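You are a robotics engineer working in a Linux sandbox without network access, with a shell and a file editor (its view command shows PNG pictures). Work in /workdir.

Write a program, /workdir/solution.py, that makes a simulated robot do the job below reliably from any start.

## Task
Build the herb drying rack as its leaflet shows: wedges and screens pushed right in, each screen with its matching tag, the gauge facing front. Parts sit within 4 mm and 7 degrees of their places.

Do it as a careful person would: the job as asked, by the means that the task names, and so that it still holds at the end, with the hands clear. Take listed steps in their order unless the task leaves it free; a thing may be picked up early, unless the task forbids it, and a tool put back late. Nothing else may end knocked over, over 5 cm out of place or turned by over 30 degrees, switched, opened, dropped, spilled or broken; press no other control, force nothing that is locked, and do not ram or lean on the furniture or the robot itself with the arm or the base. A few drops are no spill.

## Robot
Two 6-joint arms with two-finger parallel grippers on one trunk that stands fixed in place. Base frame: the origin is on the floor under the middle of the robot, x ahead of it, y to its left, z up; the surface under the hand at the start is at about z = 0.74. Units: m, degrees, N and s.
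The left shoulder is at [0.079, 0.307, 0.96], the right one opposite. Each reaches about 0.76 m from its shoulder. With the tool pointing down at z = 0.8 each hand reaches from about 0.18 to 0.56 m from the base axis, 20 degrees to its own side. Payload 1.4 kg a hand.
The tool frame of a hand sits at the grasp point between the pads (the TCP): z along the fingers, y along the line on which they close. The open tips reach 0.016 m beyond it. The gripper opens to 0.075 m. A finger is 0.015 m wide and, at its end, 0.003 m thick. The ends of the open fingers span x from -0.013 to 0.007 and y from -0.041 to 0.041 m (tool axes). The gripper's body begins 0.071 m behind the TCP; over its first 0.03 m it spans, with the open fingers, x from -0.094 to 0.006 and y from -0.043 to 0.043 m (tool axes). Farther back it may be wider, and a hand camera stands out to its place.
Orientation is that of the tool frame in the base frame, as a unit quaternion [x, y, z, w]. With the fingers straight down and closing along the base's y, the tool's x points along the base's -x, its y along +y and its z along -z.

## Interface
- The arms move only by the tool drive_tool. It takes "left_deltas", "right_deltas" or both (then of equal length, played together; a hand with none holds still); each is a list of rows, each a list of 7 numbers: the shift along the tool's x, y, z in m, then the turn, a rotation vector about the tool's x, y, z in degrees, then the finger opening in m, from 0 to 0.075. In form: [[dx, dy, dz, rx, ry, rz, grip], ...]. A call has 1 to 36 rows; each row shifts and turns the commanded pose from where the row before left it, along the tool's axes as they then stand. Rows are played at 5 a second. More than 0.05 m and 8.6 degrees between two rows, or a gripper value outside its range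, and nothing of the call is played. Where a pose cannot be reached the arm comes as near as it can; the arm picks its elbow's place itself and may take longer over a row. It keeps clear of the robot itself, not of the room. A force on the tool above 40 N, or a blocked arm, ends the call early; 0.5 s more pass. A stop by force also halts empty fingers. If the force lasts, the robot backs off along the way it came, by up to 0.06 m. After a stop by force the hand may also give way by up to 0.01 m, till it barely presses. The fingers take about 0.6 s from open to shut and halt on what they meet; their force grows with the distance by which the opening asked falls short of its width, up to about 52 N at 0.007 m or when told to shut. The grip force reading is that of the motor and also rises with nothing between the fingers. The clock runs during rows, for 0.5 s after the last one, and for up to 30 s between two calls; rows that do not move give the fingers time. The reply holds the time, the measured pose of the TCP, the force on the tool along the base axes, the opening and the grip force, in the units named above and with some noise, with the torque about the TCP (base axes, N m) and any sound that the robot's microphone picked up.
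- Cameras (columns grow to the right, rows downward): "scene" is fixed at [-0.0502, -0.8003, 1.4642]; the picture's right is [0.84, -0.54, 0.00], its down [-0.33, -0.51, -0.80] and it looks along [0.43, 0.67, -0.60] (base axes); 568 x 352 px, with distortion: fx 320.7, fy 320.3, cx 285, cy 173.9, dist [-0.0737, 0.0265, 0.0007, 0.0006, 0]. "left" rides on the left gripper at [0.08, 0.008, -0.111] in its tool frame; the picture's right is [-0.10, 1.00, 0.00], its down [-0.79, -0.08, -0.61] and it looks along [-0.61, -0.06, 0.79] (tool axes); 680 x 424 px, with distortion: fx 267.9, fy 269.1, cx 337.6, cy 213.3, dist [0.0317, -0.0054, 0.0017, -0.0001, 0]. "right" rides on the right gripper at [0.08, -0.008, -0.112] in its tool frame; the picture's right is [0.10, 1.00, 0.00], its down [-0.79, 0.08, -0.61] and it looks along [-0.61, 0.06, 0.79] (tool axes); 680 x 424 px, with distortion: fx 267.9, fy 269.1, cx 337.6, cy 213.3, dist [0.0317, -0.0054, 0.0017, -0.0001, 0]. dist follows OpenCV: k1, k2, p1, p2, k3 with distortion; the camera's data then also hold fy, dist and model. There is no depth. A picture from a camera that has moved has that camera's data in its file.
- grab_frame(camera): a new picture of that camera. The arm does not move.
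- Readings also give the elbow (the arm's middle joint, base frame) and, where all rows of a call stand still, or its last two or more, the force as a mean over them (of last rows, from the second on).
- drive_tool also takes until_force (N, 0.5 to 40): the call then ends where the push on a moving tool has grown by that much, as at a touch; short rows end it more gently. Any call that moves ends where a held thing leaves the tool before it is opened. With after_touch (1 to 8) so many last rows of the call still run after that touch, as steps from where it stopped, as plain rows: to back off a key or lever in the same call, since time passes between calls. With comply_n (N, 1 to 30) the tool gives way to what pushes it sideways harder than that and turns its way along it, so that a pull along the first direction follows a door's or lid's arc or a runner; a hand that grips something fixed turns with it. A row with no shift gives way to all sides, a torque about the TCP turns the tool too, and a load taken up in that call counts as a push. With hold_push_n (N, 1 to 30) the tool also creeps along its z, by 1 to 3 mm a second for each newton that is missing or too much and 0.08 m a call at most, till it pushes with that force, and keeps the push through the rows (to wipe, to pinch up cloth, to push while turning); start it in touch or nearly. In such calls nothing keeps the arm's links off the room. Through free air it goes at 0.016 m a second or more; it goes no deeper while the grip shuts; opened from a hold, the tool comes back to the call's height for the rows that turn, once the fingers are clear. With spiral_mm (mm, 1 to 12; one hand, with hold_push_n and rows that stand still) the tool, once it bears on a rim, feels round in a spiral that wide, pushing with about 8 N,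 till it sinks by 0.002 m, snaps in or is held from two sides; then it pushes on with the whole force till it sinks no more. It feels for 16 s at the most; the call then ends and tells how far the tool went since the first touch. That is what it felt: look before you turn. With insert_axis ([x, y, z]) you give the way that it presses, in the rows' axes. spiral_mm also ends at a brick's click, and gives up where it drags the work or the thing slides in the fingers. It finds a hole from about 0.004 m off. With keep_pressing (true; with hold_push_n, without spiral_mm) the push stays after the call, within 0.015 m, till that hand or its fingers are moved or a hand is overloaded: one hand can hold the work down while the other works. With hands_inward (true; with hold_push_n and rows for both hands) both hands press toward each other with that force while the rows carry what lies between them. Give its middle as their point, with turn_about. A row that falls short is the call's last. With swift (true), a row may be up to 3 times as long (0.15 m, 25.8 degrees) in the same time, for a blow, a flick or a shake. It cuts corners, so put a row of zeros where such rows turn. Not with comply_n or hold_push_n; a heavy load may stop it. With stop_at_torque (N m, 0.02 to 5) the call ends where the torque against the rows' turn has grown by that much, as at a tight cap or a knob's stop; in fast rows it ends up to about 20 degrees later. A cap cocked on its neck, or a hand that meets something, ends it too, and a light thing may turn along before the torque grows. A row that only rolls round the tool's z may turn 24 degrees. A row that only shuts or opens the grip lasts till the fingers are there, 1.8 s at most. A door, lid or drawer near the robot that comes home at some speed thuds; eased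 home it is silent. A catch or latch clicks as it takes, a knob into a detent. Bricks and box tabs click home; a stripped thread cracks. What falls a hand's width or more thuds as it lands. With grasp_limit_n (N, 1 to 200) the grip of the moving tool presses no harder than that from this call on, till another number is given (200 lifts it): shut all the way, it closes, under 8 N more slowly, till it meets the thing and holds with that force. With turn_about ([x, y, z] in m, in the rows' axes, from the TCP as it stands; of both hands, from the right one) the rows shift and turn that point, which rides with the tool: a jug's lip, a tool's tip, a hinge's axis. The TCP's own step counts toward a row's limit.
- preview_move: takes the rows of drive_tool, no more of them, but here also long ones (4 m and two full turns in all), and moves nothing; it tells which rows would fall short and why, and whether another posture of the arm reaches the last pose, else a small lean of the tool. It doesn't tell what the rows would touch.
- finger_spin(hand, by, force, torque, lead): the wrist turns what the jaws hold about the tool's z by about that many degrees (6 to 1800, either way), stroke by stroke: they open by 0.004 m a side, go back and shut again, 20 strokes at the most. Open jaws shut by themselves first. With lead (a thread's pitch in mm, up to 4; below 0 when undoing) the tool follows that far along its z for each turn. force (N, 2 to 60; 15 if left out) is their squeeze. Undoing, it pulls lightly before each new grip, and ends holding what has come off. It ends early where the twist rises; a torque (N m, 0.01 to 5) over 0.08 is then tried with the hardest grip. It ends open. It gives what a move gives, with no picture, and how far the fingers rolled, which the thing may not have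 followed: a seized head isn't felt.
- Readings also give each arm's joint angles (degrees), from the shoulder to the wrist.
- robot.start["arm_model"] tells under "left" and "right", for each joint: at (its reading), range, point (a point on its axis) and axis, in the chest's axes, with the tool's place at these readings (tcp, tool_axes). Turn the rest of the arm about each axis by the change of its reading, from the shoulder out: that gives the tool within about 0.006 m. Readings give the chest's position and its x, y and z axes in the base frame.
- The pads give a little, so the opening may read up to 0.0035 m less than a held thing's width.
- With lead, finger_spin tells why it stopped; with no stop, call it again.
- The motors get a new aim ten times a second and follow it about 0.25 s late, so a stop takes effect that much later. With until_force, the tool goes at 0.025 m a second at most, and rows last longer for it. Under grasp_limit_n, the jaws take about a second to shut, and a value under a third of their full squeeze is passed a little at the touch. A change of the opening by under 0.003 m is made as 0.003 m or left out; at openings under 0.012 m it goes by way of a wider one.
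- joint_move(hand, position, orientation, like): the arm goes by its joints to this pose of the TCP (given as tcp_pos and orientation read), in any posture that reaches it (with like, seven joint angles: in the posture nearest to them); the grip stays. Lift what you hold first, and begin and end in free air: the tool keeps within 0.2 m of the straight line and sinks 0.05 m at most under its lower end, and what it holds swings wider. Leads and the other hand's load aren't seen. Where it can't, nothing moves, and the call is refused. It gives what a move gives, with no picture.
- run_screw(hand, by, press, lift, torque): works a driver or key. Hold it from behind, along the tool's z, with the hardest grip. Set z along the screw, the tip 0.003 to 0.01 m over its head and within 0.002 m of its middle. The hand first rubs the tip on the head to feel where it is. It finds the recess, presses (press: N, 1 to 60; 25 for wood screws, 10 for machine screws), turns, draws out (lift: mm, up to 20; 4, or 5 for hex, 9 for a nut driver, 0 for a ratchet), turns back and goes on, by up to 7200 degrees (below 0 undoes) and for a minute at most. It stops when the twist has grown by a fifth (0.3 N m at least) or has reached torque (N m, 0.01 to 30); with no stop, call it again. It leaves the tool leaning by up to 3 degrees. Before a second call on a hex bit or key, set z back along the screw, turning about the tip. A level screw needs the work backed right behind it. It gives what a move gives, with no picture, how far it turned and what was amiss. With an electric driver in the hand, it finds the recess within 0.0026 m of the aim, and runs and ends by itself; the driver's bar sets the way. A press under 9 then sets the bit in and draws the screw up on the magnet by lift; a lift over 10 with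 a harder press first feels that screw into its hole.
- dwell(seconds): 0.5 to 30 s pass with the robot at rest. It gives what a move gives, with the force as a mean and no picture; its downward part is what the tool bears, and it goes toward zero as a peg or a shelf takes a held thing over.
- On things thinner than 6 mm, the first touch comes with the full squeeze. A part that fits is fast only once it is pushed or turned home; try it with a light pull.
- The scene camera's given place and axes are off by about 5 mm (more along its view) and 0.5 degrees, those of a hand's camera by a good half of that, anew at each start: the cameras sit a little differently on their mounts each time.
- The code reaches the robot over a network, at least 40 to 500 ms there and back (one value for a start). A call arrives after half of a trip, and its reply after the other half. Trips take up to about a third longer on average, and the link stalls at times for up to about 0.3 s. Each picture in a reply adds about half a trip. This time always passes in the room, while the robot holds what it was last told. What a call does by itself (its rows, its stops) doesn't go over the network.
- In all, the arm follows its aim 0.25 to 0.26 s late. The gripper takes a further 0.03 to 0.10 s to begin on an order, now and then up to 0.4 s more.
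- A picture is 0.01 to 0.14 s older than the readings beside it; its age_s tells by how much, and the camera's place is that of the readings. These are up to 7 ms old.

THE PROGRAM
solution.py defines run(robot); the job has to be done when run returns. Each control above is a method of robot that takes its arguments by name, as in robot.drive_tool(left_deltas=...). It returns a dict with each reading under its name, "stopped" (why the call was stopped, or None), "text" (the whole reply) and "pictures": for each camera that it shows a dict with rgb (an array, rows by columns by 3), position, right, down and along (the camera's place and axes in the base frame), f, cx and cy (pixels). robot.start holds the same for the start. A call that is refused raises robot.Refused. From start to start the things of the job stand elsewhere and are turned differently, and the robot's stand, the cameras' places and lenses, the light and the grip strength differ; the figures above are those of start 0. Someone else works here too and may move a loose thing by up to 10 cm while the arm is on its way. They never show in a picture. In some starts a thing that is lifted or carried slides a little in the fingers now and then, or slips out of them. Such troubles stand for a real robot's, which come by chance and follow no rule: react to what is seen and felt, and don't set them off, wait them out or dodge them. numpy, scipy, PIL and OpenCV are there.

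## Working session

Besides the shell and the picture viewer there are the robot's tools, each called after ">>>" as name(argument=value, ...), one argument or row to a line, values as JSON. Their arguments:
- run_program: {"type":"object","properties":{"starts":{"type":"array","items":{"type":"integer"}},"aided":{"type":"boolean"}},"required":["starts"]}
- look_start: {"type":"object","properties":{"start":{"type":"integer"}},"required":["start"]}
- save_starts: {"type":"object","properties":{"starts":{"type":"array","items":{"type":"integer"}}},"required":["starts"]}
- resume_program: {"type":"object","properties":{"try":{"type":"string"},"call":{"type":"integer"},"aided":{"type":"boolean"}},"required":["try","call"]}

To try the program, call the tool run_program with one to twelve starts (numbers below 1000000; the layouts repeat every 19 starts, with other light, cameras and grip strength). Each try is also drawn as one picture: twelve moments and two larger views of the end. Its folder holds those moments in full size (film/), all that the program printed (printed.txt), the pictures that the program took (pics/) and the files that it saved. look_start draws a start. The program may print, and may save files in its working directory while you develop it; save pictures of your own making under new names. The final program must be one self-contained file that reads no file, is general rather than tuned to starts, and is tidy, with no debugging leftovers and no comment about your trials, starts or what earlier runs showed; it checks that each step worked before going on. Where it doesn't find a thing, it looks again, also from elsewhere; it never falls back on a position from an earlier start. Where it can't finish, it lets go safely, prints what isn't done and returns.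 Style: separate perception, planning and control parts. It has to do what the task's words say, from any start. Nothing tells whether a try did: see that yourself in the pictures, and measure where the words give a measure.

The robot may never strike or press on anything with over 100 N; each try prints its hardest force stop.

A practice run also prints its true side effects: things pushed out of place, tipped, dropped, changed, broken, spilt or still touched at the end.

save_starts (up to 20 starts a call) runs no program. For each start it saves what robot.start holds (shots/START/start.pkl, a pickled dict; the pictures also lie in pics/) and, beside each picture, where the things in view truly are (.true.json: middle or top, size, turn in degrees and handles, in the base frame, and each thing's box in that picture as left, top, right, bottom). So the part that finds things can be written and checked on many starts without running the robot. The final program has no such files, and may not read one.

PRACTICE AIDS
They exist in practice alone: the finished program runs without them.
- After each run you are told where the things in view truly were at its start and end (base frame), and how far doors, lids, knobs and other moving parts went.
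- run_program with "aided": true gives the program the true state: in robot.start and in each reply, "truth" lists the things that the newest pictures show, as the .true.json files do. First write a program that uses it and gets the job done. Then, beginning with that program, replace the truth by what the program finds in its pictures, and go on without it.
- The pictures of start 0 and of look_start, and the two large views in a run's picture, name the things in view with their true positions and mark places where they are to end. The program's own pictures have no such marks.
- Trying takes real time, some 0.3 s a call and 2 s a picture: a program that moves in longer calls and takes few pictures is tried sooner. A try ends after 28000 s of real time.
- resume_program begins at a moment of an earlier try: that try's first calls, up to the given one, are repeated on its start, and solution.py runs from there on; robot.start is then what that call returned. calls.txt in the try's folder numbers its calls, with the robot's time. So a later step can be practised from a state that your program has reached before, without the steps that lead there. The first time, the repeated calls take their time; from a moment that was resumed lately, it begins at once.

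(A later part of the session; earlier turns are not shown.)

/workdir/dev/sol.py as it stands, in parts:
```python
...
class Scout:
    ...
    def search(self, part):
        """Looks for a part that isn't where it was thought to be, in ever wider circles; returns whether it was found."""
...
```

>>> run_program(
  starts=[7,11,14,16,18,38,23,34,27,28],
  aided=true,
)

```text
start 7: the program ran to its end; ended at 1662 s after 748 calls; force stops 0; side effects: none; picture: runs/042_start7/film.png
truly, at the start (base frame, m): side frame middle [0.522, 0.252, 0.872], turned -91.0 degrees; side frame middle [0.522, 0.2, 0.872], turned 89.0 degrees; top bar middle [0.475, -0.469, 0.76], turned -1.0 degrees; wedge key middle [0.332, -0.211, 0.764], turned 18.0 degrees; wedge key middle [0.541, -0.531, 0.764], turned -153.0 degrees; humidity gauge middle [0.334, -0.581, 0.758], turned -13.0 degrees; nettle screen middle [0.335, -0.342, 0.76], turned -165.0 degrees; nettle tag middle [0.317, 0.197, 0.771], turned -91.0 degrees; calendula screen middle [0.513, 0.066, 0.76], turned -91.0 degrees; calendula tag middle [0.317, 0.259, 0.771], turned -91.0 degrees; lavender screen middle [0.353, 0.068, 0.76], turned -91.0 degrees; lavender tag middle [0.387, 0.196, 0.771], turned -91.0 degrees; chamomile screen middle [0.508, -0.344, 0.76], turned -91.0 degrees; chamomile tag middle [0.387, 0.258, 0.771], turned -91.0 degrees; teal work board middle [0.428, -0.138, 0.757], turned -91.0 degrees; rack base middle [0.503, -0.139, 0.765], turned -91.0 degrees
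truly, at the end (base frame, m): side frame middle [0.505, -0.069, 0.876], turned -90.0 degrees; side frame middle [0.503, -0.209, 0.876], turned 89.0 degrees; top bar middle [0.503, -0.14, 0.964], turned 89.0 degrees; wedge key middle [0.503, -0.211, 0.985], turned 89.0 degrees; wedge key middle [0.504, -0.067, 0.985], turned -90.0 degrees; humidity gauge middle [0.503, -0.14, 0.99], turned -90.0 degrees; nettle screen middle [0.486, -0.138, 0.808], turned -91.0 degrees; nettle tag middle [0.439, -0.093, 0.819], turned -90.0 degrees; calendula screen middle [0.486, -0.14, 0.846], turned -91.0 degrees; calendula tag middle [0.438, -0.096, 0.857], turned -91.0 degrees; lavender screen middle [0.486, -0.138, 0.884], turned -90.0 degrees; lavender tag middle [0.439, -0.093, 0.895], turned -90.0 degrees; chamomile screen middle [0.485, -0.138, 0.922], turned -91.0 degrees; chamomile tag middle [0.438, -0.094, 0.933], turned -90.0 degrees; teal work board middle [0.428, -0.138, 0.757], turned -91.0 degrees; rack base middle [0.503, -0.139, 0.765], turned -91.0 degrees
BUILT [] True

start 11: the program ran to its end; ended at 1733 s after 750 calls; force stops 0; side effects: none; picture: runs/042_start11/film.png
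truly, at the start (base frame, m): side frame middle [0.519, 0.322, 0.872], turned -87.0 degrees; side frame middle [0.522, 0.27, 0.872], turned 93.0 degrees; top bar middle [0.521, -0.4, 0.76], turned 3.0 degrees; wedge key middle [0.349, -0.086, 0.764], turned 144.0 degrees; wedge key middle [0.483, -0.516, 0.747], turned -176.0 degrees; humidity gauge middle [0.56, -0.496, 0.783], turned -62.0 degrees; nettle screen middle [0.386, -0.283, 0.76], turned -87.0 degrees; nettle tag middle [0.318, 0.253, 0.771], turned -87.0 degrees; calendula screen middle [0.539, 0.149, 0.76], turned -74.0 degrees; calendula tag middle [0.314, 0.315, 0.771], turned -87.0 degrees; lavender screen middle [0.362, 0.126, 0.76], turned -87.0 degrees; lavender tag middle [0.387, 0.257, 0.771], turned -87.0 degrees; chamomile screen middle [0.546, -0.273, 0.76], turned -87.0 degrees; chamomile tag middle [0.384, 0.319, 0.771], turned -87.0 degrees; teal work board middle [0.452, -0.074, 0.757], turned -87.0 degrees; rack base middle [0.527, -0.069, 0.765], turned -87.0 degrees
truly, at the end (base frame, m): side frame middle [0.523, 0.001, 0.876], turned -87.0 degrees; side frame middle [0.532, -0.139, 0.876], turned 93.0 degrees; top bar middle [0.528, -0.069, 0.964], turned 93.0 degrees; wedge key middle [0.532, -0.141, 0.985], turned 93.0 degrees; wedge key middle [0.524, 0.002, 0.985], turned -87.0 degrees; humidity gauge middle [0.528, -0.07, 0.99], turned -86.0 degrees; nettle screen middle [0.51, -0.07, 0.808], turned -87.0 degrees; calendula screen middle [0.509, -0.068, 0.846], turned -87.0 degrees; lavender screen middle [0.509, -0.07, 0.884], turned -87.0 degrees; lavender tag middle [0.459, -0.027, 0.895], turned -87.0 degrees; chamomile screen middle [0.51, -0.069, 0.922], turned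 -87.0 degrees; chamomile tag middle [0.46, -0.029, 0.933], turned -86.0 degrees; teal work board middle [0.452, -0.073, 0.757], turned -87.0 degrees; rack base middle [0.527, -0.069, 0.765], turned -87.0 degrees
BUILT [] True

start 14: the program ran to its end; ended at 1914 s after 807 calls; force stops 0; side effects: none; picture: runs/042_start14/film.png
truly, at the start (base frame, m): side frame middle [0.527, 0.462, 0.872], turned -89.0 degrees; side frame middle [0.528, 0.41, 0.872], turned 91.0 degrees; top bar middle [0.407, -0.356, 0.76], turned 97.0 degrees; wedge key middle [0.522, -0.249, 0.764], turned 97.0 degrees; wedge key middle [0.483, -0.349, 0.764], turned -152.0 degrees; humidity gauge middle [0.532, -0.324, 0.788], turned -89.0 degrees; nettle screen middle [0.371, -0.137, 0.76], turned -89.0 degrees; nettle tag middle [0.323, 0.401, 0.771], turned -89.0 degrees; calendula screen middle [0.523, 0.276, 0.76], turned -89.0 degrees; calendula tag middle [0.322, 0.463, 0.771], turned -89.0 degrees; lavender screen middle [0.363, 0.273, 0.76], turned -89.0 degrees; lavender tag middle [0.393, 0.402, 0.771], turned -89.0 degrees; chamomile screen middle [0.531, -0.134, 0.76], turned -89.0 degrees; chamomile tag middle [0.392, 0.464, 0.771], turned -89.0 degrees; plantain salve tin middle [0.382, -0.562, 0.749], turned -89.0 degrees; teal work board middle [0.445, 0.069, 0.757], turned -89.0 degrees
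truly, at the end (base frame, m): side frame middle [0.519, 0.141, 0.876], turned -89.0 degrees; side frame middle [0.522, 0.001, 0.876], turned 91.0 degrees; top bar middle [0.52, 0.071, 0.964], turned 91.0 degrees; wedge key middle [0.521, -0.002, 0.985], turned 91.0 degrees; wedge key middle [0.519, 0.143, 0.985], turned -89.0 degrees; humidity gauge middle [0.52, 0.071, 0.99], turned -86.0 degrees; nettle screen middle [0.503, 0.071, 0.808], turned -89.0 degrees; nettle tag middle [0.454, 0.114, 0.819], turned -89.0 degrees; calendula screen middle [0.502, 0.071, 0.846], turned -90.0 degrees; calendula tag middle [0.454, 0.115, 0.857], turned -89.0 degrees; lavender screen middle [0.503, 0.072, 0.884], turned -89.0 degrees; lavender tag middle [0.454, 0.116, 0.895], turned -89.0 degrees; chamomile screen middle [0.503, 0.072, 0.922], turned -89.0 degrees; chamomile tag middle [0.454, 0.116, 0.933], turned -89.0 degrees; teal work board middle [0.445, 0.069, 0.757], turned -89.0 degrees; rack base middle [0.52, 0.071, 0.765], turned -89.0 degrees
Setback: the left arm was stopped: out of reach
BUILT [] True

start 16: the program ran to its end; ended at 1958 s after 807 calls; force stops 0; side effects: none; picture: runs/042_start16/film.png
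truly, at the start (base frame, m): side frame middle [0.448, 0.349, 0.872], turned -84.0 degrees; side frame middle [0.453, 0.297, 0.872], turned 96.0 degrees; top bar middle [0.483, -0.372, 0.76], turned 6.0 degrees; wedge key middle [0.454, -0.453, 0.764], turned 48.0 degrees; wedge key middle [0.405, -0.438, 0.764], turned 126.0 degrees; humidity gauge middle [0.519, -0.434, 0.788], turned -84.0 degrees; nettle screen middle [0.332, -0.267, 0.76], turned -179.0 degrees; nettle tag middle [0.25, 0.271, 0.771], turned -84.0 degrees; calendula screen middle [0.459, 0.163, 0.76], turned -84.0 degrees; calendula tag middle [0.243, 0.333, 0.771], turned -84.0 degrees; lavender screen middle [0.3, 0.147, 0.76], turned -84.0 degrees; lavender tag middle [0.319, 0.278, 0.771], turned -84.0 degrees; chamomile screen middle [0.507, -0.235, 0.76], turned 1.0 degrees; chamomile tag middle [0.313, 0.34, 0.771], turned -84.0 degrees; teal work board middle [0.399, -0.049, 0.757], turned -84.0 degrees; rack base middle [0.473, -0.041, 0.765], turned -84.0 degrees
truly, at the end (base frame, m): side frame middle [0.467, 0.028, 0.876], turned -84.0 degrees; side frame middle [0.481, -0.111, 0.876], turned 96.0 degrees; top bar middle [0.473, -0.041, 0.964], turned 96.0 degrees; wedge key middle [0.466, 0.03, 0.984], turned -84.0 degrees; wedge key middle [0.482, -0.113, 0.985], turned 96.0 degrees; humidity gauge middle [0.474, -0.041, 0.99], turned -82.0 degrees; nettle screen middle [0.457, -0.044, 0.808], turned -84.0 degrees; calendula screen middle [0.456, -0.042, 0.846], turned -84.0 degrees; calendula tag middle [0.404, -0.002, 0.857], turned -84.0 degrees; lavender screen middle [0.457, -0.043, 0.884], turned -84.0 degrees; lavender tag middle [0.404, -0.004, 0.895], turned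 -81.0 degrees; chamomile screen middle [0.456, -0.044, 0.922], turned -84.0 degrees; chamomile tag middle [0.403, -0.006, 0.933], turned -84.0 degrees; teal work board middle [0.399, -0.049, 0.757], turned -84.0 degrees; rack base middle [0.473, -0.041, 0.765], turned -84.0 degrees; herb drying rack leaflet middle [0.719, -0.128, 0.873], turned -77.0 degrees
Setback: the nettle tag has shifted in the fingers
Setback: no way was found to handle the nettle tag
Setback: the nettle tag has shifted in the fingers
BUILT [] True

start 18: the program ran to its end; ended at 2087 s after 780 calls; force stops 0; side effects: none; picture: runs/042_start18/film.png
truly, at the start (base frame, m): side frame middle [0.542, 0.38, 0.872], turned -96.0 degrees; side frame middle [0.536, 0.329, 0.872], turned 84.0 degrees; top bar middle [0.432, -0.333, 0.76], turned -6.0 degrees; wedge key middle [0.29, -0.062, 0.764], turned 56.0 degrees; wedge key middle [0.248, -0.352, 0.764], turned 122.0 degrees; humidity gauge middle [0.455, -0.401, 0.788], turned -96.0 degrees; nettle screen middle [0.317, -0.196, 0.76], turned -96.0 degrees; nettle tag middle [0.332, 0.344, 0.771], turned -96.0 degrees; calendula screen middle [0.516, 0.196, 0.76], turned -96.0 degrees; calendula tag middle [0.338, 0.405, 0.771], turned -96.0 degrees; lavender screen middle [0.356, 0.212, 0.76], turned -96.0 degrees; lavender tag middle [0.402, 0.337, 0.771], turned -96.0 degrees; chamomile screen middle [0.476, -0.212, 0.76], turned -96.0 degrees; chamomile tag middle [0.408, 0.399, 0.771], turned -96.0 degrees; teal work board middle [0.414, 0.0, 0.757], turned -96.0 degrees; rack base middle [0.489, -0.007, 0.765], turned -96.0 degrees
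truly, at the end (base frame, m): side frame middle [0.496, 0.063, 0.876], turned -96.0 degrees; side frame middle [0.483, -0.077, 0.876], turned 84.0 degrees; top bar middle [0.49, -0.007, 0.964], turned 85.0 degrees; wedge key middle [0.483, -0.079, 0.984], turned 85.0 degrees; wedge key middle [0.496, 0.065, 0.985], turned -95.0 degrees; humidity gauge middle [0.49, -0.007, 0.99], turned -93.0 degrees; nettle screen middle [0.472, -0.007, 0.808], turned -96.0 degrees; nettle tag middle [0.428, 0.041, 0.819], turned -96.0 degrees; calendula screen middle [0.471, -0.007, 0.846], turned -96.0 degrees; calendula tag middle [0.428, 0.042, 0.857], turned -96.0 degrees; lavender screen middle [0.472, -0.005, 0.884], turned -95.0 degrees; lavender tag middle [0.428, 0.044, 0.895], turned -95.0 degrees; chamomile screen middle [0.472, -0.005, 0.922], turned -96.0 degrees; chamomile tag middle [0.428, 0.044, 0.933], turned -94.0 degrees; rack base middle [0.489, -0.007, 0.765], turned -96.0 degrees; teal work board middle [0.414, 0.0, 0.757], turned -96.0 degrees
Setback: the right arm was stopped: out of reach
Setback: the left arm was stopped: out of reach
Setback: the left arm was stopped: out of reach
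BUILT [] True

start 38: the program ran to its end; ended at 1364 s after 635 calls; force stops 0; side effects: none; picture: runs/042_start38/film.png
truly, at the start (base frame, m): side frame middle [0.575, 0.26, 0.872], turned -95.0 degrees; side frame middle [0.57, 0.208, 0.872], turned 85.0 degrees; top bar middle [0.474, -0.455, 0.76], turned -5.0 degrees; wedge key middle [0.4, -0.573, 0.752], turned 117.0 degrees; wedge key middle [0.257, -0.479, 0.764], turned 27.0 degrees; humidity gauge middle [0.498, -0.523, 0.788], turned -95.0 degrees; nettle screen middle [0.357, -0.32, 0.76], turned -95.0 degrees; nettle tag middle [0.366, 0.22, 0.771], turned -95.0 degrees; calendula screen middle [0.551, 0.075, 0.76], turned -95.0 degrees; calendula tag middle [0.371, 0.282, 0.771], turned -95.0 degrees; lavender screen middle [0.392, 0.089, 0.76], turned -95.0 degrees; lavender tag middle [0.435, 0.214, 0.771], turned -95.0 degrees; chamomile screen middle [0.516, -0.334, 0.76], turned -95.0 degrees; chamomile tag middle [0.441, 0.276, 0.771], turned -95.0 degrees; teal work board middle [0.452, -0.122, 0.757], turned -95.0 degrees; rack base middle [0.527, -0.129, 0.765], turned -95.0 degrees
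truly, at the end (base frame, m): side frame middle [0.533, -0.059, 0.876], turned -95.0 degrees; side frame middle [0.521, -0.199, 0.876], turned 85.0 degrees; top bar middle [0.527, -0.129, 0.964], turned 85.0 degrees; wedge key middle [0.533, -0.057, 0.985], turned -95.0 degrees; wedge key middle [0.52, -0.2, 0.984], turned 85.0 degrees; humidity gauge middle [0.527, -0.129, 0.99], turned -95.0 degrees; nettle screen middle [0.508, -0.126, 0.808], turned -95.0 degrees; nettle tag middle [0.463, -0.079, 0.819], turned -95.0 degrees; calendula screen middle [0.51, -0.127, 0.846], turned -95.0 degrees; calendula tag middle [0.466, -0.079, 0.857], turned -94.0 degrees; lavender screen middle [0.509, -0.126, 0.884], turned -96.0 degrees; lavender tag middle [0.466, -0.078, 0.895], turned -95.0 degrees; chamomile screen middle [0.51, -0.126, 0.922], turned -95.0 degrees; chamomile tag middle [0.465, -0.078, 0.933], turned -96.0 degrees; teal work board middle [0.452, -0.122, 0.757], turned -95.0 degrees; rack base middle [0.527, -0.129, 0.765], turned -95.0 degrees
BUILT [] True

start 23: the program ran to its end; ended at 2204 s after 807 calls; force stops 0; side effects: none; picture: runs/042_start23/film.png
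truly, at the start (base frame, m): side frame middle [0.575, 0.399, 0.872], turned -92.0 degrees; side frame middle [0.573, 0.347, 0.872], turned 88.0 degrees; top bar middle [0.359, -0.396, 0.76], turned -172.0 degrees; wedge key middle [0.338, -0.034, 0.764], turned 64.0 degrees; wedge key middle [0.578, -0.452, 0.747], turned 8.0 degrees; humidity gauge middle [0.542, -0.3, 0.783], turned -14.0 degrees; nettle screen middle [0.386, -0.19, 0.76], turned -92.0 degrees; nettle tag middle [0.368, 0.35, 0.771], turned -92.0 degrees; calendula screen middle [0.561, 0.214, 0.76], turned -92.0 degrees; calendula tag middle [0.37, 0.412, 0.771], turned -92.0 degrees; lavender screen middle [0.384, 0.212, 0.76], turned -119.0 degrees; lavender tag middle [0.438, 0.347, 0.771], turned -92.0 degrees; chamomile screen middle [0.546, -0.196, 0.76], turned -92.0 degrees; chamomile tag middle [0.44, 0.409, 0.771], turned -92.0 degrees; plantain salve tin middle [0.373, -0.616, 0.749], turned -92.0 degrees; wrapped soap middle [0.532, -0.651, 0.749], turned -8.0 degrees
truly, at the end (base frame, m): side frame middle [0.549, 0.079, 0.876], turned -92.0 degrees; side frame middle [0.544, -0.061, 0.876], turned 88.0 degrees; top bar middle [0.546, 0.009, 0.964], turned 88.0 degrees; wedge key middle [0.543, -0.063, 0.985], turned 88.0 degrees; wedge key middle [0.549, 0.081, 0.985], turned -92.0 degrees; humidity gauge middle [0.547, 0.009, 0.99], turned -90.0 degrees; nettle screen middle [0.529, 0.01, 0.808], turned -92.0 degrees; nettle tag middle [0.483, 0.056, 0.819], turned -92.0 degrees; calendula screen middle [0.529, 0.009, 0.846], turned -92.0 degrees; calendula tag middle [0.483, 0.055, 0.857], turned -91.0 degrees; lavender screen middle [0.528, 0.008, 0.884], turned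 -92.0 degrees; lavender tag middle [0.482, 0.054, 0.895], turned -92.0 degrees; chamomile screen middle [0.529, 0.01, 0.922], turned -92.0 degrees; chamomile tag middle [0.483, 0.055, 0.933], turned -91.0 degrees; teal work board middle [0.471, 0.012, 0.757], turned -92.0 degrees; rack base middle [0.546, 0.009, 0.765], turned -92.0 degrees
Setback: the chamomile tag has missed its seat
BUILT [] True

start 34: the program ran to its end; ended at 2540 s after 1019 calls; force stops 0; side effects: none; picture: runs/042_start34/film.png
truly, at the start (base frame, m): side frame middle [0.494, 0.367, 0.872], turned -90.0 degrees; side frame middle [0.493, 0.315, 0.872], turned 90.0 degrees; top bar middle [0.357, -0.456, 0.76], turned -82.0 degrees; wedge key middle [0.264, -0.427, 0.764], turned 171.0 degrees; humidity gauge middle [0.48, -0.419, 0.788], turned -90.0 degrees; nettle screen middle [0.323, -0.228, 0.76], turned -90.0 degrees; nettle tag middle [0.288, 0.311, 0.771], turned -90.0 degrees; calendula screen middle [0.485, 0.181, 0.76], turned -90.0 degrees; calendula tag middle [0.289, 0.373, 0.771], turned -90.0 degrees; lavender screen middle [0.325, 0.182, 0.76], turned -90.0 degrees; lavender tag middle [0.358, 0.311, 0.771], turned -90.0 degrees; chamomile screen middle [0.483, -0.229, 0.76], turned -90.0 degrees; chamomile tag middle [0.359, 0.373, 0.771], turned -90.0 degrees; teal work board middle [0.402, -0.023, 0.757], turned -90.0 degrees; rack base middle [0.477, -0.024, 0.765], turned -90.0 degrees
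truly, at the end (base frame, m): side frame middle [0.478, 0.046, 0.876], turned -90.0 degrees; side frame middle [0.477, -0.094, 0.876], turned 90.0 degrees; top bar middle [0.477, -0.023, 0.964], turned 90.0 degrees; wedge key middle [0.478, 0.048, 0.985], turned -91.0 degrees; wedge key middle [0.477, -0.096, 0.984], turned 90.0 degrees; humidity gauge middle [0.477, -0.023, 0.99], turned -90.0 degrees; nettle screen middle [0.46, -0.025, 0.808], turned -90.0 degrees; nettle tag middle [0.413, 0.019, 0.819], turned -91.0 degrees; calendula screen middle [0.46, -0.023, 0.846], turned -90.0 degrees; calendula tag middle [0.412, 0.022, 0.857], turned -91.0 degrees; lavender screen middle [0.46, -0.023, 0.884], turned -90.0 degrees; lavender tag middle [0.412, 0.021, 0.895], turned -90.0 degrees; chamomile screen middle [0.46, -0.025, 0.922], turned -90.0 degrees; chamomile tag middle [0.412, 0.02, 0.933], turned -91.0 degrees; rack base middle [0.477, -0.024, 0.765], turned -90.0 degrees; teal work board middle [0.402, -0.023, 0.757], turned -90.0 degrees
Setback: the left arm has not arrived
Setback: the left arm has not arrived
Setback: the left arm has not arrived
Setback: the fingers did not close on the side frame
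Setback: the left hand doesn't get to its place
solution.py:3296: UserWarning: Gimbal lock detected. Setting third angle to zero since it is not possible to uniquely determine all angles.
  if not quiet: _log(_n,' '.join(s for s in map(_short,[*a,*k.values()]) if s!='.')); _D.depth+=1
solution.py:3422: UserWarning: Gimbal lock detected. Setting third angle to zero since it is not possible to uniquely determine all angles.
  _after(None,'plan_transfer',lambda t,w,p,*a:_log('plan',p.name,_ts(t)))
Setback: the left hand doesn't get to its place
Setback: the right arm was stopped: stopped in row 5 (right hand): the held thing left the tool; the commanded pose is now the measured one
Setback: no way was found to handle the gauge
Setback: no way was found to handle the gauge
Setback: no way was found to handle the gauge
Setback: no way was found to handle the gauge
BUILT [] True

start 27: the program ran to its end; ended at 1587 s after 676 calls; force stops 0; side effects: none; picture: runs/042_start27/film.png
truly, at the start (base frame, m): side frame middle [0.604, 0.313, 0.872], turned -95.0 degrees; side frame middle [0.599, 0.262, 0.872], turned 85.0 degrees; top bar middle [0.498, -0.401, 0.76], turned -5.0 degrees; wedge key middle [0.303, -0.446, 0.764], turned 130.0 degrees; wedge key middle [0.633, -0.442, 0.747], turned -90.0 degrees; humidity gauge middle [0.526, -0.514, 0.771], turned -101.0 degrees; nettle screen middle [0.382, -0.265, 0.76], turned -95.0 degrees; nettle tag middle [0.395, 0.276, 0.771], turned -95.0 degrees; calendula screen middle [0.579, 0.129, 0.76], turned -95.0 degrees; calendula tag middle [0.401, 0.337, 0.771], turned -95.0 degrees; lavender screen middle [0.42, 0.144, 0.76], turned -95.0 degrees; lavender tag middle [0.465,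 0.269, 0.771], turned -95.0 degrees; chamomile screen middle [0.542, -0.279, 0.76], turned -95.0 degrees; chamomile tag middle [0.47, 0.331, 0.771], turned -95.0 degrees; teal work board middle [0.479, -0.068, 0.757], turned -95.0 degrees; rack base middle [0.553, -0.075, 0.765], turned -95.0 degrees
truly, at the end (base frame, m): side frame middle [0.56, -0.005, 0.876], turned -95.0 degrees; side frame middle [0.548, -0.144, 0.876], turned 85.0 degrees; top bar middle [0.554, -0.074, 0.964], turned 85.0 degrees; wedge key middle [0.547, -0.146, 0.985], turned 85.0 degrees; wedge key middle [0.561, -0.003, 0.984], turned -96.0 degrees; humidity gauge middle [0.554, -0.075, 0.99], turned -96.0 degrees; nettle screen middle [0.535, -0.072, 0.808], turned -96.0 degrees; calendula screen middle [0.537, -0.074, 0.846], turned -95.0 degrees; lavender screen middle [0.536, -0.073, 0.884], turned -95.0 degrees; chamomile screen middle [0.536, -0.071, 0.922], turned -95.0 degrees; chamomile tag middle [0.493, -0.023, 0.933], turned -95.0 degrees; plantain salve tin middle [0.346, -0.689, 0.749], turned -95.0 degrees; wrapped soap middle [0.502, -0.733, 0.749], turned -11.0 degrees; teal work board middle [0.479, -0.068, 0.757], turned -95.0 degrees; rack base middle [0.553, -0.075, 0.765], turned -95.0 degrees
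BUILT [] True

start 28: the program ran to its end; ended at 1890 s after 707 calls; force stops 0; side effects: none; picture: runs/042_start28/film.png
truly, at the start (base frame, m): side frame middle [0.612, 0.331, 0.872], turned -96.0 degrees; side frame middle [0.607, 0.279, 0.872], turned 84.0 degrees; top bar middle [0.496, -0.382, 0.76], turned -6.0 degrees; wedge key middle [0.373, -0.429, 0.764], turned -172.0 degrees; wedge key middle [0.317, -0.476, 0.759], turned 94.0 degrees; humidity gauge middle [0.512, -0.475, 0.783], turned -112.0 degrees; nettle screen middle [0.382, -0.244, 0.76], turned -96.0 degrees; nettle tag middle [0.402, 0.296, 0.771], turned -96.0 degrees; calendula screen middle [0.585, 0.147, 0.76], turned -96.0 degrees; calendula tag middle [0.409, 0.358, 0.771], turned -96.0 degrees; lavender screen middle [0.426, 0.164, 0.76], turned -96.0 degrees; lavender tag middle [0.472, 0.289, 0.771], turned -96.0 degrees; chamomile screen middle [0.542, -0.261, 0.76], turned -96.0 degrees; chamomile tag middle [0.478, 0.35, 0.771], turned -96.0 degrees; teal work board middle [0.481, -0.048, 0.757], turned -96.0 degrees; rack base middle [0.556, -0.056, 0.765], turned -96.0 degrees
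truly, at the end (base frame, m): side frame middle [0.564, 0.014, 0.876], turned -96.0 degrees; side frame middle [0.549, -0.126, 0.876], turned 84.0 degrees; top bar middle [0.556, -0.056, 0.964], turned 84.0 degrees; wedge key middle [0.564, 0.015, 0.985], turned -97.0 degrees; wedge key middle [0.548, -0.128, 0.985], turned 84.0 degrees; humidity gauge middle [0.556, -0.056, 0.99], turned -95.0 degrees; calendula screen middle [0.54, -0.054, 0.846], turned -96.0 degrees; lavender screen middle [0.54, -0.052, 0.884], turned -96.0 degrees; chamomile screen middle [0.539, -0.052, 0.922], turned -97.0 degrees; chamomile tag middle [0.496, -0.003, 0.933], turned -97.0 degrees; plantain salve tin middle [0.34, -0.667, 0.749], turned -96.0 degrees; rack base middle [0.556, -0.056, 0.765], turned -96.0 degrees; teal work board middle [0.482, -0.048, 0.757], turned -96.0 degrees
BUILT [] True
```

```bash
cd /workdir; ls runs/042_start38 | grep -v "^o_\|^bad\|^ck"; cat > dev/fin.py <<'E'
import sys,glob,re,numpy as np
for d in sorted(glob.glob('/workdir/runs/%s_start*'%sys.argv[1])):
    last={}
    for l in open(d+'/log.txt'):
        m=re.search(r'SEATED (.*) off \((.*)\|(.*)\) nominal \((.*)\|(.*)\)',l)
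        if m: last[m[1]]=[np.array(m[i].split(),float) for i in (2,3,4,5)]
    print(d.split('_')[-1],' '.join('%s:%.1f,%.1f,%.1f/%.0f'%(k[:3]+k.split()[-1][0],*v[2],np.abs(v[3]).max()) for k,v in last.items() if np.linalg.norm(v[2])>float(sys.argv[2]) or np.abs(v[3]).max()>3.5))
E
python3 dev/fin.py 042 1.9; python3 dev/fin.py 038 1.9; grep -h "TEXT.*reach" runs/042_start1[48]/log.txt | cut -c1-260
```

```text
calls.txt
film
film.png
log.txt
pics
printed.txt
solution.py
start.pkl
start11 rigw:-1.5,1.1,1.1/1 lefw:-2.0,-0.6,1.4/2 cals:-1.6,2.0,0.3/0 calt:-1.7,1.6,1.1/1
start14 lefw:-1.3,-1.5,0.9/2 lavs:-0.0,2.4,0.1/0 lavt:0.1,1.8,1.0/0 chas:-0.2,2.3,0.1/0 chat:0.8,2.9,0.8/2
start16 topb:0.8,-2.0,-0.5/0 lefw:-1.2,-1.7,-0.1/2 chat:-1.5,-1.3,0.6/1
start18 rigw:-1.1,1.6,-0.1/2 lefw:-1.5,-1.3,0.4/2 nett:0.0,-2.6,0.4/1
start23 lefw:-2.3,-0.5,0.4/2
start27 nets:-1.8,1.4,0.2/0 nett:-1.6,1.6,1.0/1 calt:-0.2,-1.8,0.9/0 chas:-1.2,1.8,0.0/0
start28 rigw:-1.7,0.8,0.7/3 lefw:-3.5,-0.7,1.2/2 lavs:-0.1,1.9,0.2/0 lavt:-0.6,1.7,0.9/2 chat:-0.2,2.1,0.6/0
start34 rigw:-1.7,0.8,0.4/1
start38 rigw:-2.0,1.0,0.5/2 lefw:-2.0,-0.5,0.6/2 nets:-2.3,1.3,0.6/0 nett:-3.3,0.7,1.1/2 chas:-0.5,2.1,0.3/0
start7 rigw:-1.6,0.9,1.5/2 lefw:-1.3,-0.7,1.4/2
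start11 
start13 lefw:-1.0,-1.8,0.5/1 lavs:-1.3,1.7,0.2/0 lavt:-0.6,2.8,0.8/0
start3 rigw:-2.0,0.9,0.8/2 nets:-1.5,1.4,0.1/0 nett:-1.5,1.4,0.9/1 chas:-0.2,2.3,0.1/0 chat:0.3,2.5,0.8/0
start4 rigw:-2.0,0.6,0.0/1 lefw:-1.4,-1.3,0.7/2 nets:-0.4,-2.3,0.3/0 nett:-0.1,-2.3,1.0/0 chas:-1.1,1.7,0.1/0 chat:-1.3,1.9,0.9/1
start5 rigw:-1.2,2.3,0.2/1 lefw:-1.3,-1.3,1.2/2 lavt:-0.1,-2.2,0.8/1
start7 lefw:-2.3,-1.4,0.7/2
start8 rigw:-2.1,1.7,0.9/1 lefw:-3.1,-1.8,0.5/2 nets:-1.3,1.7,-0.1/1 nett:-0.2,2.2,0.6/0 cals:-0.3,2.1,0.0/0 calt:-0.1,2.1,1.0/1 chas:-1.1,2.2,-0.0/0 chat:-0.9,1.8,1.0/2 gaug:1.5,-1.4,-0.0/0
start9 rigw:-3.0,-0.3,0.5/2 lefw:-3.5,0.3,0.3/3 cals:-0.1,-2.1,-0.2/0 calt:-0.2,-1.9,0.7/2 lavs:-1.3,1.8,0.0/0 lavt:-1.2,2.4,0.7/2
   74 c146    TEXT left hand out of reach, approached as far as the arm can: row 1 (row 1: joint 4 at its end (1 is at the shoulder); short by 0.005 m and 1.0 degrees)
  159 c359   TEXT right hand out of reach, approached as far as the arm can: row 1 (row 1: the arm would meet the robot's body; short by 0.008 m and 0.0 degrees)
  280 c539   TEXT left hand out of reach, approached as far as the arm can: row 5 (row 5: the arm would meet the robot's body; short by 0.004 m and 0.0 degrees)
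  289 c553   TEXT left hand out of reach, approached as far as the arm can: row 5 (row 5: the arm would meet the robot's body; short by 0.004 m and 0.0 degrees)
```

```bash
cd /workdir; grep "SEATED left wedge\|plan squeeze\|plan push\|ROUND" runs/042_start28/log.txt | cut -c7-130; grep "SEATED nettle\|plan push" runs/042_start38/log.txt | cut -c7-130; grep -n -A14 "def wedge_shape" src/20_shapes.py; sed -n 40,64p src/25_parts.py; sed -n 78,117p src/25_parts.py; for s in 7 11 14 16 18 38 23 34 27 28; do echo -n "$s: "; grep -c "plan squeeze" runs/042_start$s/log.txt | tr '\n' ' '; grep "plan push" runs/042_start$s/log.txt | awk '{printf "%s%s ",substr($5,1,3),substr($6,1,1)}'; grep "width" runs/042_start$s/log.txt | awk '$6>45 && $4>20 && $4<31 {printf "%s ",$4}'; echo; done
```

```text
c173  plan squeeze wedge r48 c1.04 (64.5 -55.4 244.1|0.0 -40.1 0.1) > (64.5 -65.2 243.9|-0.1 -40.0 0.0) short 0
c237  SEATED left wedge off (-19.7 -0.4 1.3|2.2 -1.6 -2.2) nominal (-21.0 -1.1 1.1|2.3 -1.7 -2.1)
c237  plan squeeze wedge l48 c1.00 (64.2 55.2 243.1|-0.2 -44.8 0.2) > (63.4 66.6 243.3|-0.1 -45.0 0.0) short 0
c280  SEATED left wedge off (-2.2 -0.2 0.7|0.8 2.5 0.1) nominal (-2.5 -0.7 0.5|0.9 2.6 0.2)
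c388  plan push calendula screen l14 c0.18 (-1.4 2.6 92.8|-0.7 -75.1 0.5) > (1.7 0.5 92.8|0.2 -74.9 -0.3) short 0
c620  ==== ROUND True
c630  SEATED left wedge off (-3.0 -0.2 1.2|0.1 2.7 -0.5) nominal (-2.8 -0.6 1.4|0.2 2.8 -0.7)
c634  plan push nettle screen r14 c1.07 (-15.2 -0.5 61.4|-0.1 -70.1 0.3) > (-11.8 0.7 61.2|-0.2 -70.0 0.1) short 0
c677  ==== ROUND True
c687  SEATED left wedge off (-2.9 0.2 1.2|0.1 2.6 -0.4) nominal (-3.5 -0.7 1.2|0.1 2.4 -0.3)
c705  ==== ROUND True
c316  SEATED nettle screen off (-19.1 0.8 -0.0|-0.9 0.2 -0.0) nominal (-19.3 0.6 0.1|-0.8 0.3 -0.1)
c316  plan push nettle screen l14 c0.19 (-18.2 1.2 56.2|-0.5 -64.8 -0.2) > (0.8 -0.5 56.1|0.3 -65.0 -0.1) short 0
c333  SEATED nettle screen off (-1.0 -1.2 0.1|0.1 -0.1 0.3) nominal (-1.2 -1.1 0.3|0.2 0.1 0.2)
c371  SEATED nettle tag off (-0.6 -0.1 0.7|2.2 -0.2 0.2) nominal (-2.5 -0.0 0.9|2.3 -0.1 0.1)
c617  SEATED nettle screen off (-2.8 1.5 0.2|0.6 -0.2 0.2) nominal (-2.3 1.3 0.6|0.4 -0.2 0.2)
c619  SEATED nettle tag off (-0.7 -0.4 0.6|1.1 1.6 0.3) nominal (-3.3 0.7 1.1|1.5 1.6 0.4)
223:def wedge_shape():
224-    """A wedge: the pin points along x, and ends in a bevel."""
225-    root, tip = (np.array([(x, -y, 0.3), (x, y, 0.3), (x, y, z), (x, -y, z)]) * MM for x, y, z in ((14.8, 3, 7.8), (18.5, 1.8, 5)))
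226-    middle = np.array([12, 0, 4]) * MM
227-    bevel = [line_samples(start, end, unit(start + end - 2 * middle), 1000 + number, 1.5 * MM)
228-             for number, (start, end) in enumerate([*zip(root, tip), *zip(tip, np.roll(tip, 1, 0))])]
229-    return Shape([block((-18.1, -5.5), 13.3, (0.3, 23.6), "red"), block((-5.5, 14.8), 6, (0.3, 7.8), "red")],
230-                 spacing=1.5, bulk=[block((14.8, 18.5), 3.6, (0.3, 5))], round_edges=bevel)
231-
232-
233-def screen_shape(herb):
234-    """A screen: the handle points along -x."""
235-    tray = hollowed(block((-34, 67.2), 132, (0, 12), "pine"), block((-35, 61.2), 120, 40))
236-    socket = hollowed(block((-57, -40), about(44, 26), (0, 16), "brass"), block(about(-48.8, 7), about(44, 15), (3, 20)))
237-    front = [block((-40, -34), 151.6, (0, 16), herb), block((-68, -40), 14.6, (0.5, 15.5), herb)]
             for x, z, cost in ((42, 168, 0.1), (25, 171, 0.05), (42, 152, 0.1), (42, 114, 0.1))]
    pinches = [Pinch(Y, 8, spots + [(0, 0, 171, 0), (0, 0, 186, 0.1)]), Pinch(X, 30, [(0, 0, 196, 0.5)])]
    pinches += [Pinch(X, 16, [(side * 42, 0, z, 0.4) for side in (1, -1) for z in (80, 118)])]
    return Kind("side frame", frame_shape(), pinches, 0.8, -Z, 18 * MM, [(-35, 0, -18), (35, 0, -18)])


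def bar_kind():
    pinches = [Pinch(X, 48, [(0, y, z, abs(y) / 300) for y in range(-84, 85, 28) for z in (4, 8, 12)]),
               Pinch(Z, 16, [(x, y, 8, 0.2 + abs(y) / 300) for x in (-15, 15) for y in (-40, 0, 40)])]
    return Kind("top bar", bar_shape(), pinches, 0.8, -Z, 35 * MM, [(0, -FRAME_OFFSET, 0), (0, FRAME_OFFSET, 0)],
                symmetries=(np.eye(4), turn(Z, np.pi)), level=True)


def wedge_kind():
    pinches = [Pinch(X, 13, [(-12, y, z, 0) for y in (-4, 0, 4) for z in (15, 18, 20)]),
               Pinch(Y, 14, [(x, 0, z, 0) for x in (-12, -15) for z in (6, 12, 18)]),
               Pinch(Z, 24, [(-12, y, 12, 0.1) for y in (-4, 0, 4)]),
               Pinch(X, 13, [(-12, 0, z, 0) for z in (23, 25.5, 28)], True),
               Pinch(Y, 14, [(-12, 0, z, 0) for z in (20.5, 23, 25.5, 28)], True)]
    head_and_tenon = Shape([block((-32, 16), 14, (9, 19)), block((-32, 32), 8, (0, 8.5))])
    clamp = Kind("wedge and tenon", head_and_tenon, [Pinch(X, 48, [(-8, y, z, 0) for y in (-3, 0, 3) for z in (12, 14, 16)])])
    return Kind("wedge", wedge_shape(), pinches, 0.05, X, 24 * MM, [(17, 0, 4), (-5, 0, 4)],
                ((19, 0), (26, 0.8), (31, 5)), (19 * MM,), clamp=clamp)



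def gauge_kind():
    pinches = [Pinch(Y, 44, [(0, 0, 40, 0)]), Pinch(X, 14, [(0, 0, 40, 0), (0, 0, 52, 0.05), (0, 12, 44, 0.1), (0, -12, 44, 0.1)])]
    pinches += [Pinch(turn(X, angle * DEG)[:3, 1], 44, [(0, 0, 40, 0.4)]) for angle in (-45, -30, -15, 15, 30, 45)]
    return Kind("gauge", gauge_shape(), pinches, 0.4, -Z, 13 * MM, [(0, -5, 0), (0, 5, 0)])


@dataclass(eq=False)
class Seat:
    """A part's place in the rack: its pose on the base, the seats of the parts that hold it, the part
    once it is there, whether that was seen to be right, how often it was put right or sought in vain, and
    the grips that came to nothing."""
    name: str
    kind: Kind
    nominal: np.ndarray
    holders: tuple = ()
    part: object = None
    done: bool = False
    corrections: int = 0
    vain_searches: int = 0
    failed_grips: tuple = ()


def leaflet_seats():
    """The seats in the order of the leaflet's steps."""
    frame, wedge = frame_kind(), wedge_kind()
    frames = (Seat("right frame", frame, shift_mm(0, -FRAME_OFFSET, BASE_TOP)),
              Seat("left frame", frame, shift_mm(0, FRAME_OFFSET, BASE_TOP) @ turn(Z, np.pi)))
    bar = Seat("top bar", bar_kind(), shift_mm(z=BAR_UNDERSIDE), frames)
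    seats = [*frames, bar]
    for side, seat in zip(("right", "left"), frames):
        pinned = seat.nominal @ shift_mm(0, -1.5, BAR_TOP - BASE_TOP) @ turn(Z, -np.pi / 2)
        seats.append(Seat(side + " wedge", wedge, pinned, (seat,)))
    for level, herb in enumerate(HERBS):
        screen = Seat(herb + " screen", screen_kind(herb), shift_mm(-16, 0, FIRST_RUNNER + level * RUNNER_PITCH), frames)
        seats += [screen, Seat(herb + " tag", tag_kind(herb), screen.nominal @ shift_mm(-48.7, 44, 4), (screen,))]
    return [*seats, Seat("gauge", gauge_kind(), shift_mm(z=BAR_TOP - 13), (bar,))]


# Where the board's own holders keep parts, as far as they do.
7: 2 cals lavs gaul 21.1 20.8 
11: 2 nets lavs chas 21.1 21.1 
14: 2 nets cals lavs 20.8 21.1 
16: 2 nets lavs lavs 21.1 21.1 
18: 2 21.1 21.1 
38: 2 nets 21.1 21.1 
23: 2 cals chas nets 21.1 21.4 
34: 3 nets 20.9 29.6 21.2 
27: 2 cals 21.1 21.1 
28: 2 cals nets 21.1 21.6 
```

```bash
cd /workdir; ./lg 042_start14 138 147 "sits_r\|SEATED\|pic\|TEXT"| tail -9; echo; ./lg 042_start18 345 359 "sits_r\|SEATED\|pic\|TEXT" | tail -5; echo;  ./lg 042_start18 520 575 "sits_r\|SEATED\|pic\|TEXT\|recov" | tail -22; echo; ./lg 042_start34 0 200 "sits_r\|SEATED\|pic .* OK\|TEXT\|True (\|find\|exam\|scan" | head -50
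```

```text
c138 travel err [3. 0. 1.8] f [-2.6, -0.9, -2.1] 
c138 observe 
c139 ERR top b [1.1 1.5 -5.9] tilt 1/4
c141 ERR top b [1.1 1.6 -6. ] tilt 1/4
c143 in hand moved [-1.3 -0. -0. 0.3 -3.1 0.2]
c143 seek 
c146 settle FAILED err [0. 0. 0.] f [1.9, -0.3, -1.5] rem 36.5/35 side [6.7 -1. 0. 6.4 -1. -0.1]
c147 !! Setback the left arm was stopped: out of reach
c147 recover 

c350 glide err [0.4 0.3 0.5] f [0.6, 0, -0.2] 
c351 relax err [-0. -0. -0.1] f [-1.0, -0.5, 0.3] 
c354 plan nettle screen r14 c0.71 (-134.3 -187.2 19.6|-51.8 -25.0 -0.2) > (-3.0 0.2 67.6|0 -25.1 0) short 0
c354 take nettle screen
c359 settle FAILED err [0. 0. 0.] f [-0.9, -0.5, 0.9] 

c523 glide err [-0.4 -0.4 0.7] f [0, 0.1, 1.2] rem 0.7/12 side [-0.4 -0.3 -0. -0.4 -0.3 0. ]
c525 glide err [-2.2 0.1 -3. ] f [1.1, -1.3, 2.2] rem -3.0/12 side [-2.5 -0. -0. -2.5 -0. -0. ]
c526 relax err [0. 0.2 0.4] f [-2.4, 2.1, 0] rem -2.5/12 side [-2.4 0.6 -0.1 -2.3 0.6 -0. ]
c532 ==== STEP lavender screen
c532 plan lavender screen l14 c1.05 (-133.0 204.8 22.0|0.1 -20.0 0) > (-21.2 0.2 146.3|0 -20.0 -0.1) short 25
c532 take lavender screen
c538 settle err [-0.4 -0.9 1. ] f [0.4, 0.2, 0] 
c539 settle FAILED err [0. 0. 0.] f [-0.4, 0, 0.7] 
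c540 !! Setback the left arm was stopped: out of reach
c549 plan lavender screen l14 c1.54 (-133.1 204.5 22.2|0.2 -19.9 0.1) > (-20.9 0.4 146.2|-0.1 -19.9 0) short 25
c549 take lavender screen
c552 settle err [-0. 1.2 -0.2] f [-0.2, 0.5, 0.8] 
c553 settle FAILED err [0. 0. 0.] f [-0.1, -0.5, 0.6] 
c554 !! Setback the left arm was stopped: out of reach
c563 plan lavender screen l14 c1.95 (-134.4 204.3 21.2|0.4 0.1 0.1) > (-127.1 -38.0 21.0|56.5 0 0) short 0
c563 take lavender screen
c567 settle err [1.4 -0.5 1.3] f [0, 1.2, 0.3] 
c571 settle err [-0.4 0.2 0.1] f [-0.9, 0.2, -0.3] 
c572 width 15.1 force 58
c573 settle err [-1. 0.7 -2.6] f [0.6, 0.1, -2.7] 
c574 set_down lavender screen
c575 travel err [-1. -0.1 1.3] f [-0.3, 0.1, 0.4] 

c40 board (402.1 -23.5 751.9|-0.1 0 0)
c40 ==== STEP right frame
c40 plan side frame l8 c0.14 (81.4 337.9 199.5|0.5 -49.9 -0.3) > (66.2 -71.9 203.4|0 -50.0 0) short 0
c40 plan side frame l8 c2.09 (52.6 393.2 194.1|0 -80.6 -0.2) > (-89.2 61.6 312.7|-87.2 -62.8 -1.4) short 0
c40 take side frame
c44 settle err [-0.9 0.1 1.6] f [-0.4, 0.1, 0.2] 
c46 settle err [0. 0. 0.4] f [-0.7, -0.1, 0.4] 
c47 width 7.5 force 57
c48 settle err [3.4 0.5 0.2] f [0.2, 0.1, 0.2] 
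c49 ERR side [1.8 0.2 25. ] tilt 0/0
c49 insert side frame
c51 !! Setback the left arm has not arrived
c51 recover 
c53 plan side frame l8 c0.50 (73.4 -65.8 248.2|0.8 -53.2 -0.5) > (67.2 -71.7 204.4|0.1 -50.7 -0.8) short 0
c53 insert side frame
c55 !! Setback the left arm has not arrived
c55 recover 
c57 plan side frame l8 c2.00 (73.1 -66.5 248.2|0.5 -53.3 -0.6) > (67.2 -71.7 204.4|0.1 -50.7 -0.8) short 0
c57 insert side frame
c59 !! Setback the left arm has not arrived
c59 recover 
c61 plan side frame l8 c2.47 (72.8 -66.5 248.1|0.8 -53.2 -0.8) > (52.8 62.4 307.9|22.9 -66.3 -11.0) short 0
c61 hand_over side frame
c63 travel err [-0.5 -2.9 -0.9] f [0.4, -2.1, 0.5] 
c64 in hand moved [0.3 0. 0.5 -0.1 1.2 0.1]
c64 ERR side [-4.9 2. 24.4] tilt 15/16
c65 in hand moved [-4.6 0.5 -3.4 1. 7.2 0.2]
c65 ERR side [-15.7 -0.3 27.8] tilt 8/16
c68 ERR side [-15.7 -0.3 27.8] tilt 8/16
c69 settle err [0.5 0.3 1.1] f [-4.6, -0.8, 0.2] 
c78 settle err [-0. -0. -1.9] f [6.0, -1.4, 0.7] 
c79 width 0 force 37
c79 !! Setback the fingers did not close on the side frame
c79 recover 
c85 plan side frame l8 c2.77 (51.6 64.0 306.3|20.0 -66.4 -7.5) > (-4.9 74.1 57.8|78.2 30.9 0.5) short 0
c85 set_down side frame
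c86 travel err [1. -0.1 2. ] f [-0.2, 0.1, 0.4] 
c87 ERR side [5.5 28.5 10.1] tilt 89/82
c88 ERR side [5.4 28.5 10.3] tilt 89/82
c97 settle FAILED err [1.2 -2.5 4.1] f [0.5, 0.1, 0.4] 
c98 !! Setback the left hand doesn't get to its place
c98 recover 
c100 plan side frame l8 c2.78 (-3.6 71.7 64.9|77.6 32.8 -0.4) > (-37.7 84.7 57.9|82.5 31.5 -0.1) short 0
c100 set_down side frame
c101 travel err [-0.3 0.9 -0.3] f [1.1, 0.3, -0.7] 
c102 in hand moved [0.2 -0.1 -0.3 -0.1 -1.3 -0.1]
c102 ERR side [2.8 29.9 3.3] tilt 89/86
c103 ERR side [2.8 30.2 3.1] tilt 89/86
c112 settle err [0.8 -1.4 2. ] f [-0.8, 0, 0.9] 
c113 glide err [0.5 -1.1 2.6] f [0.3, -0.5, 2.0] 
```

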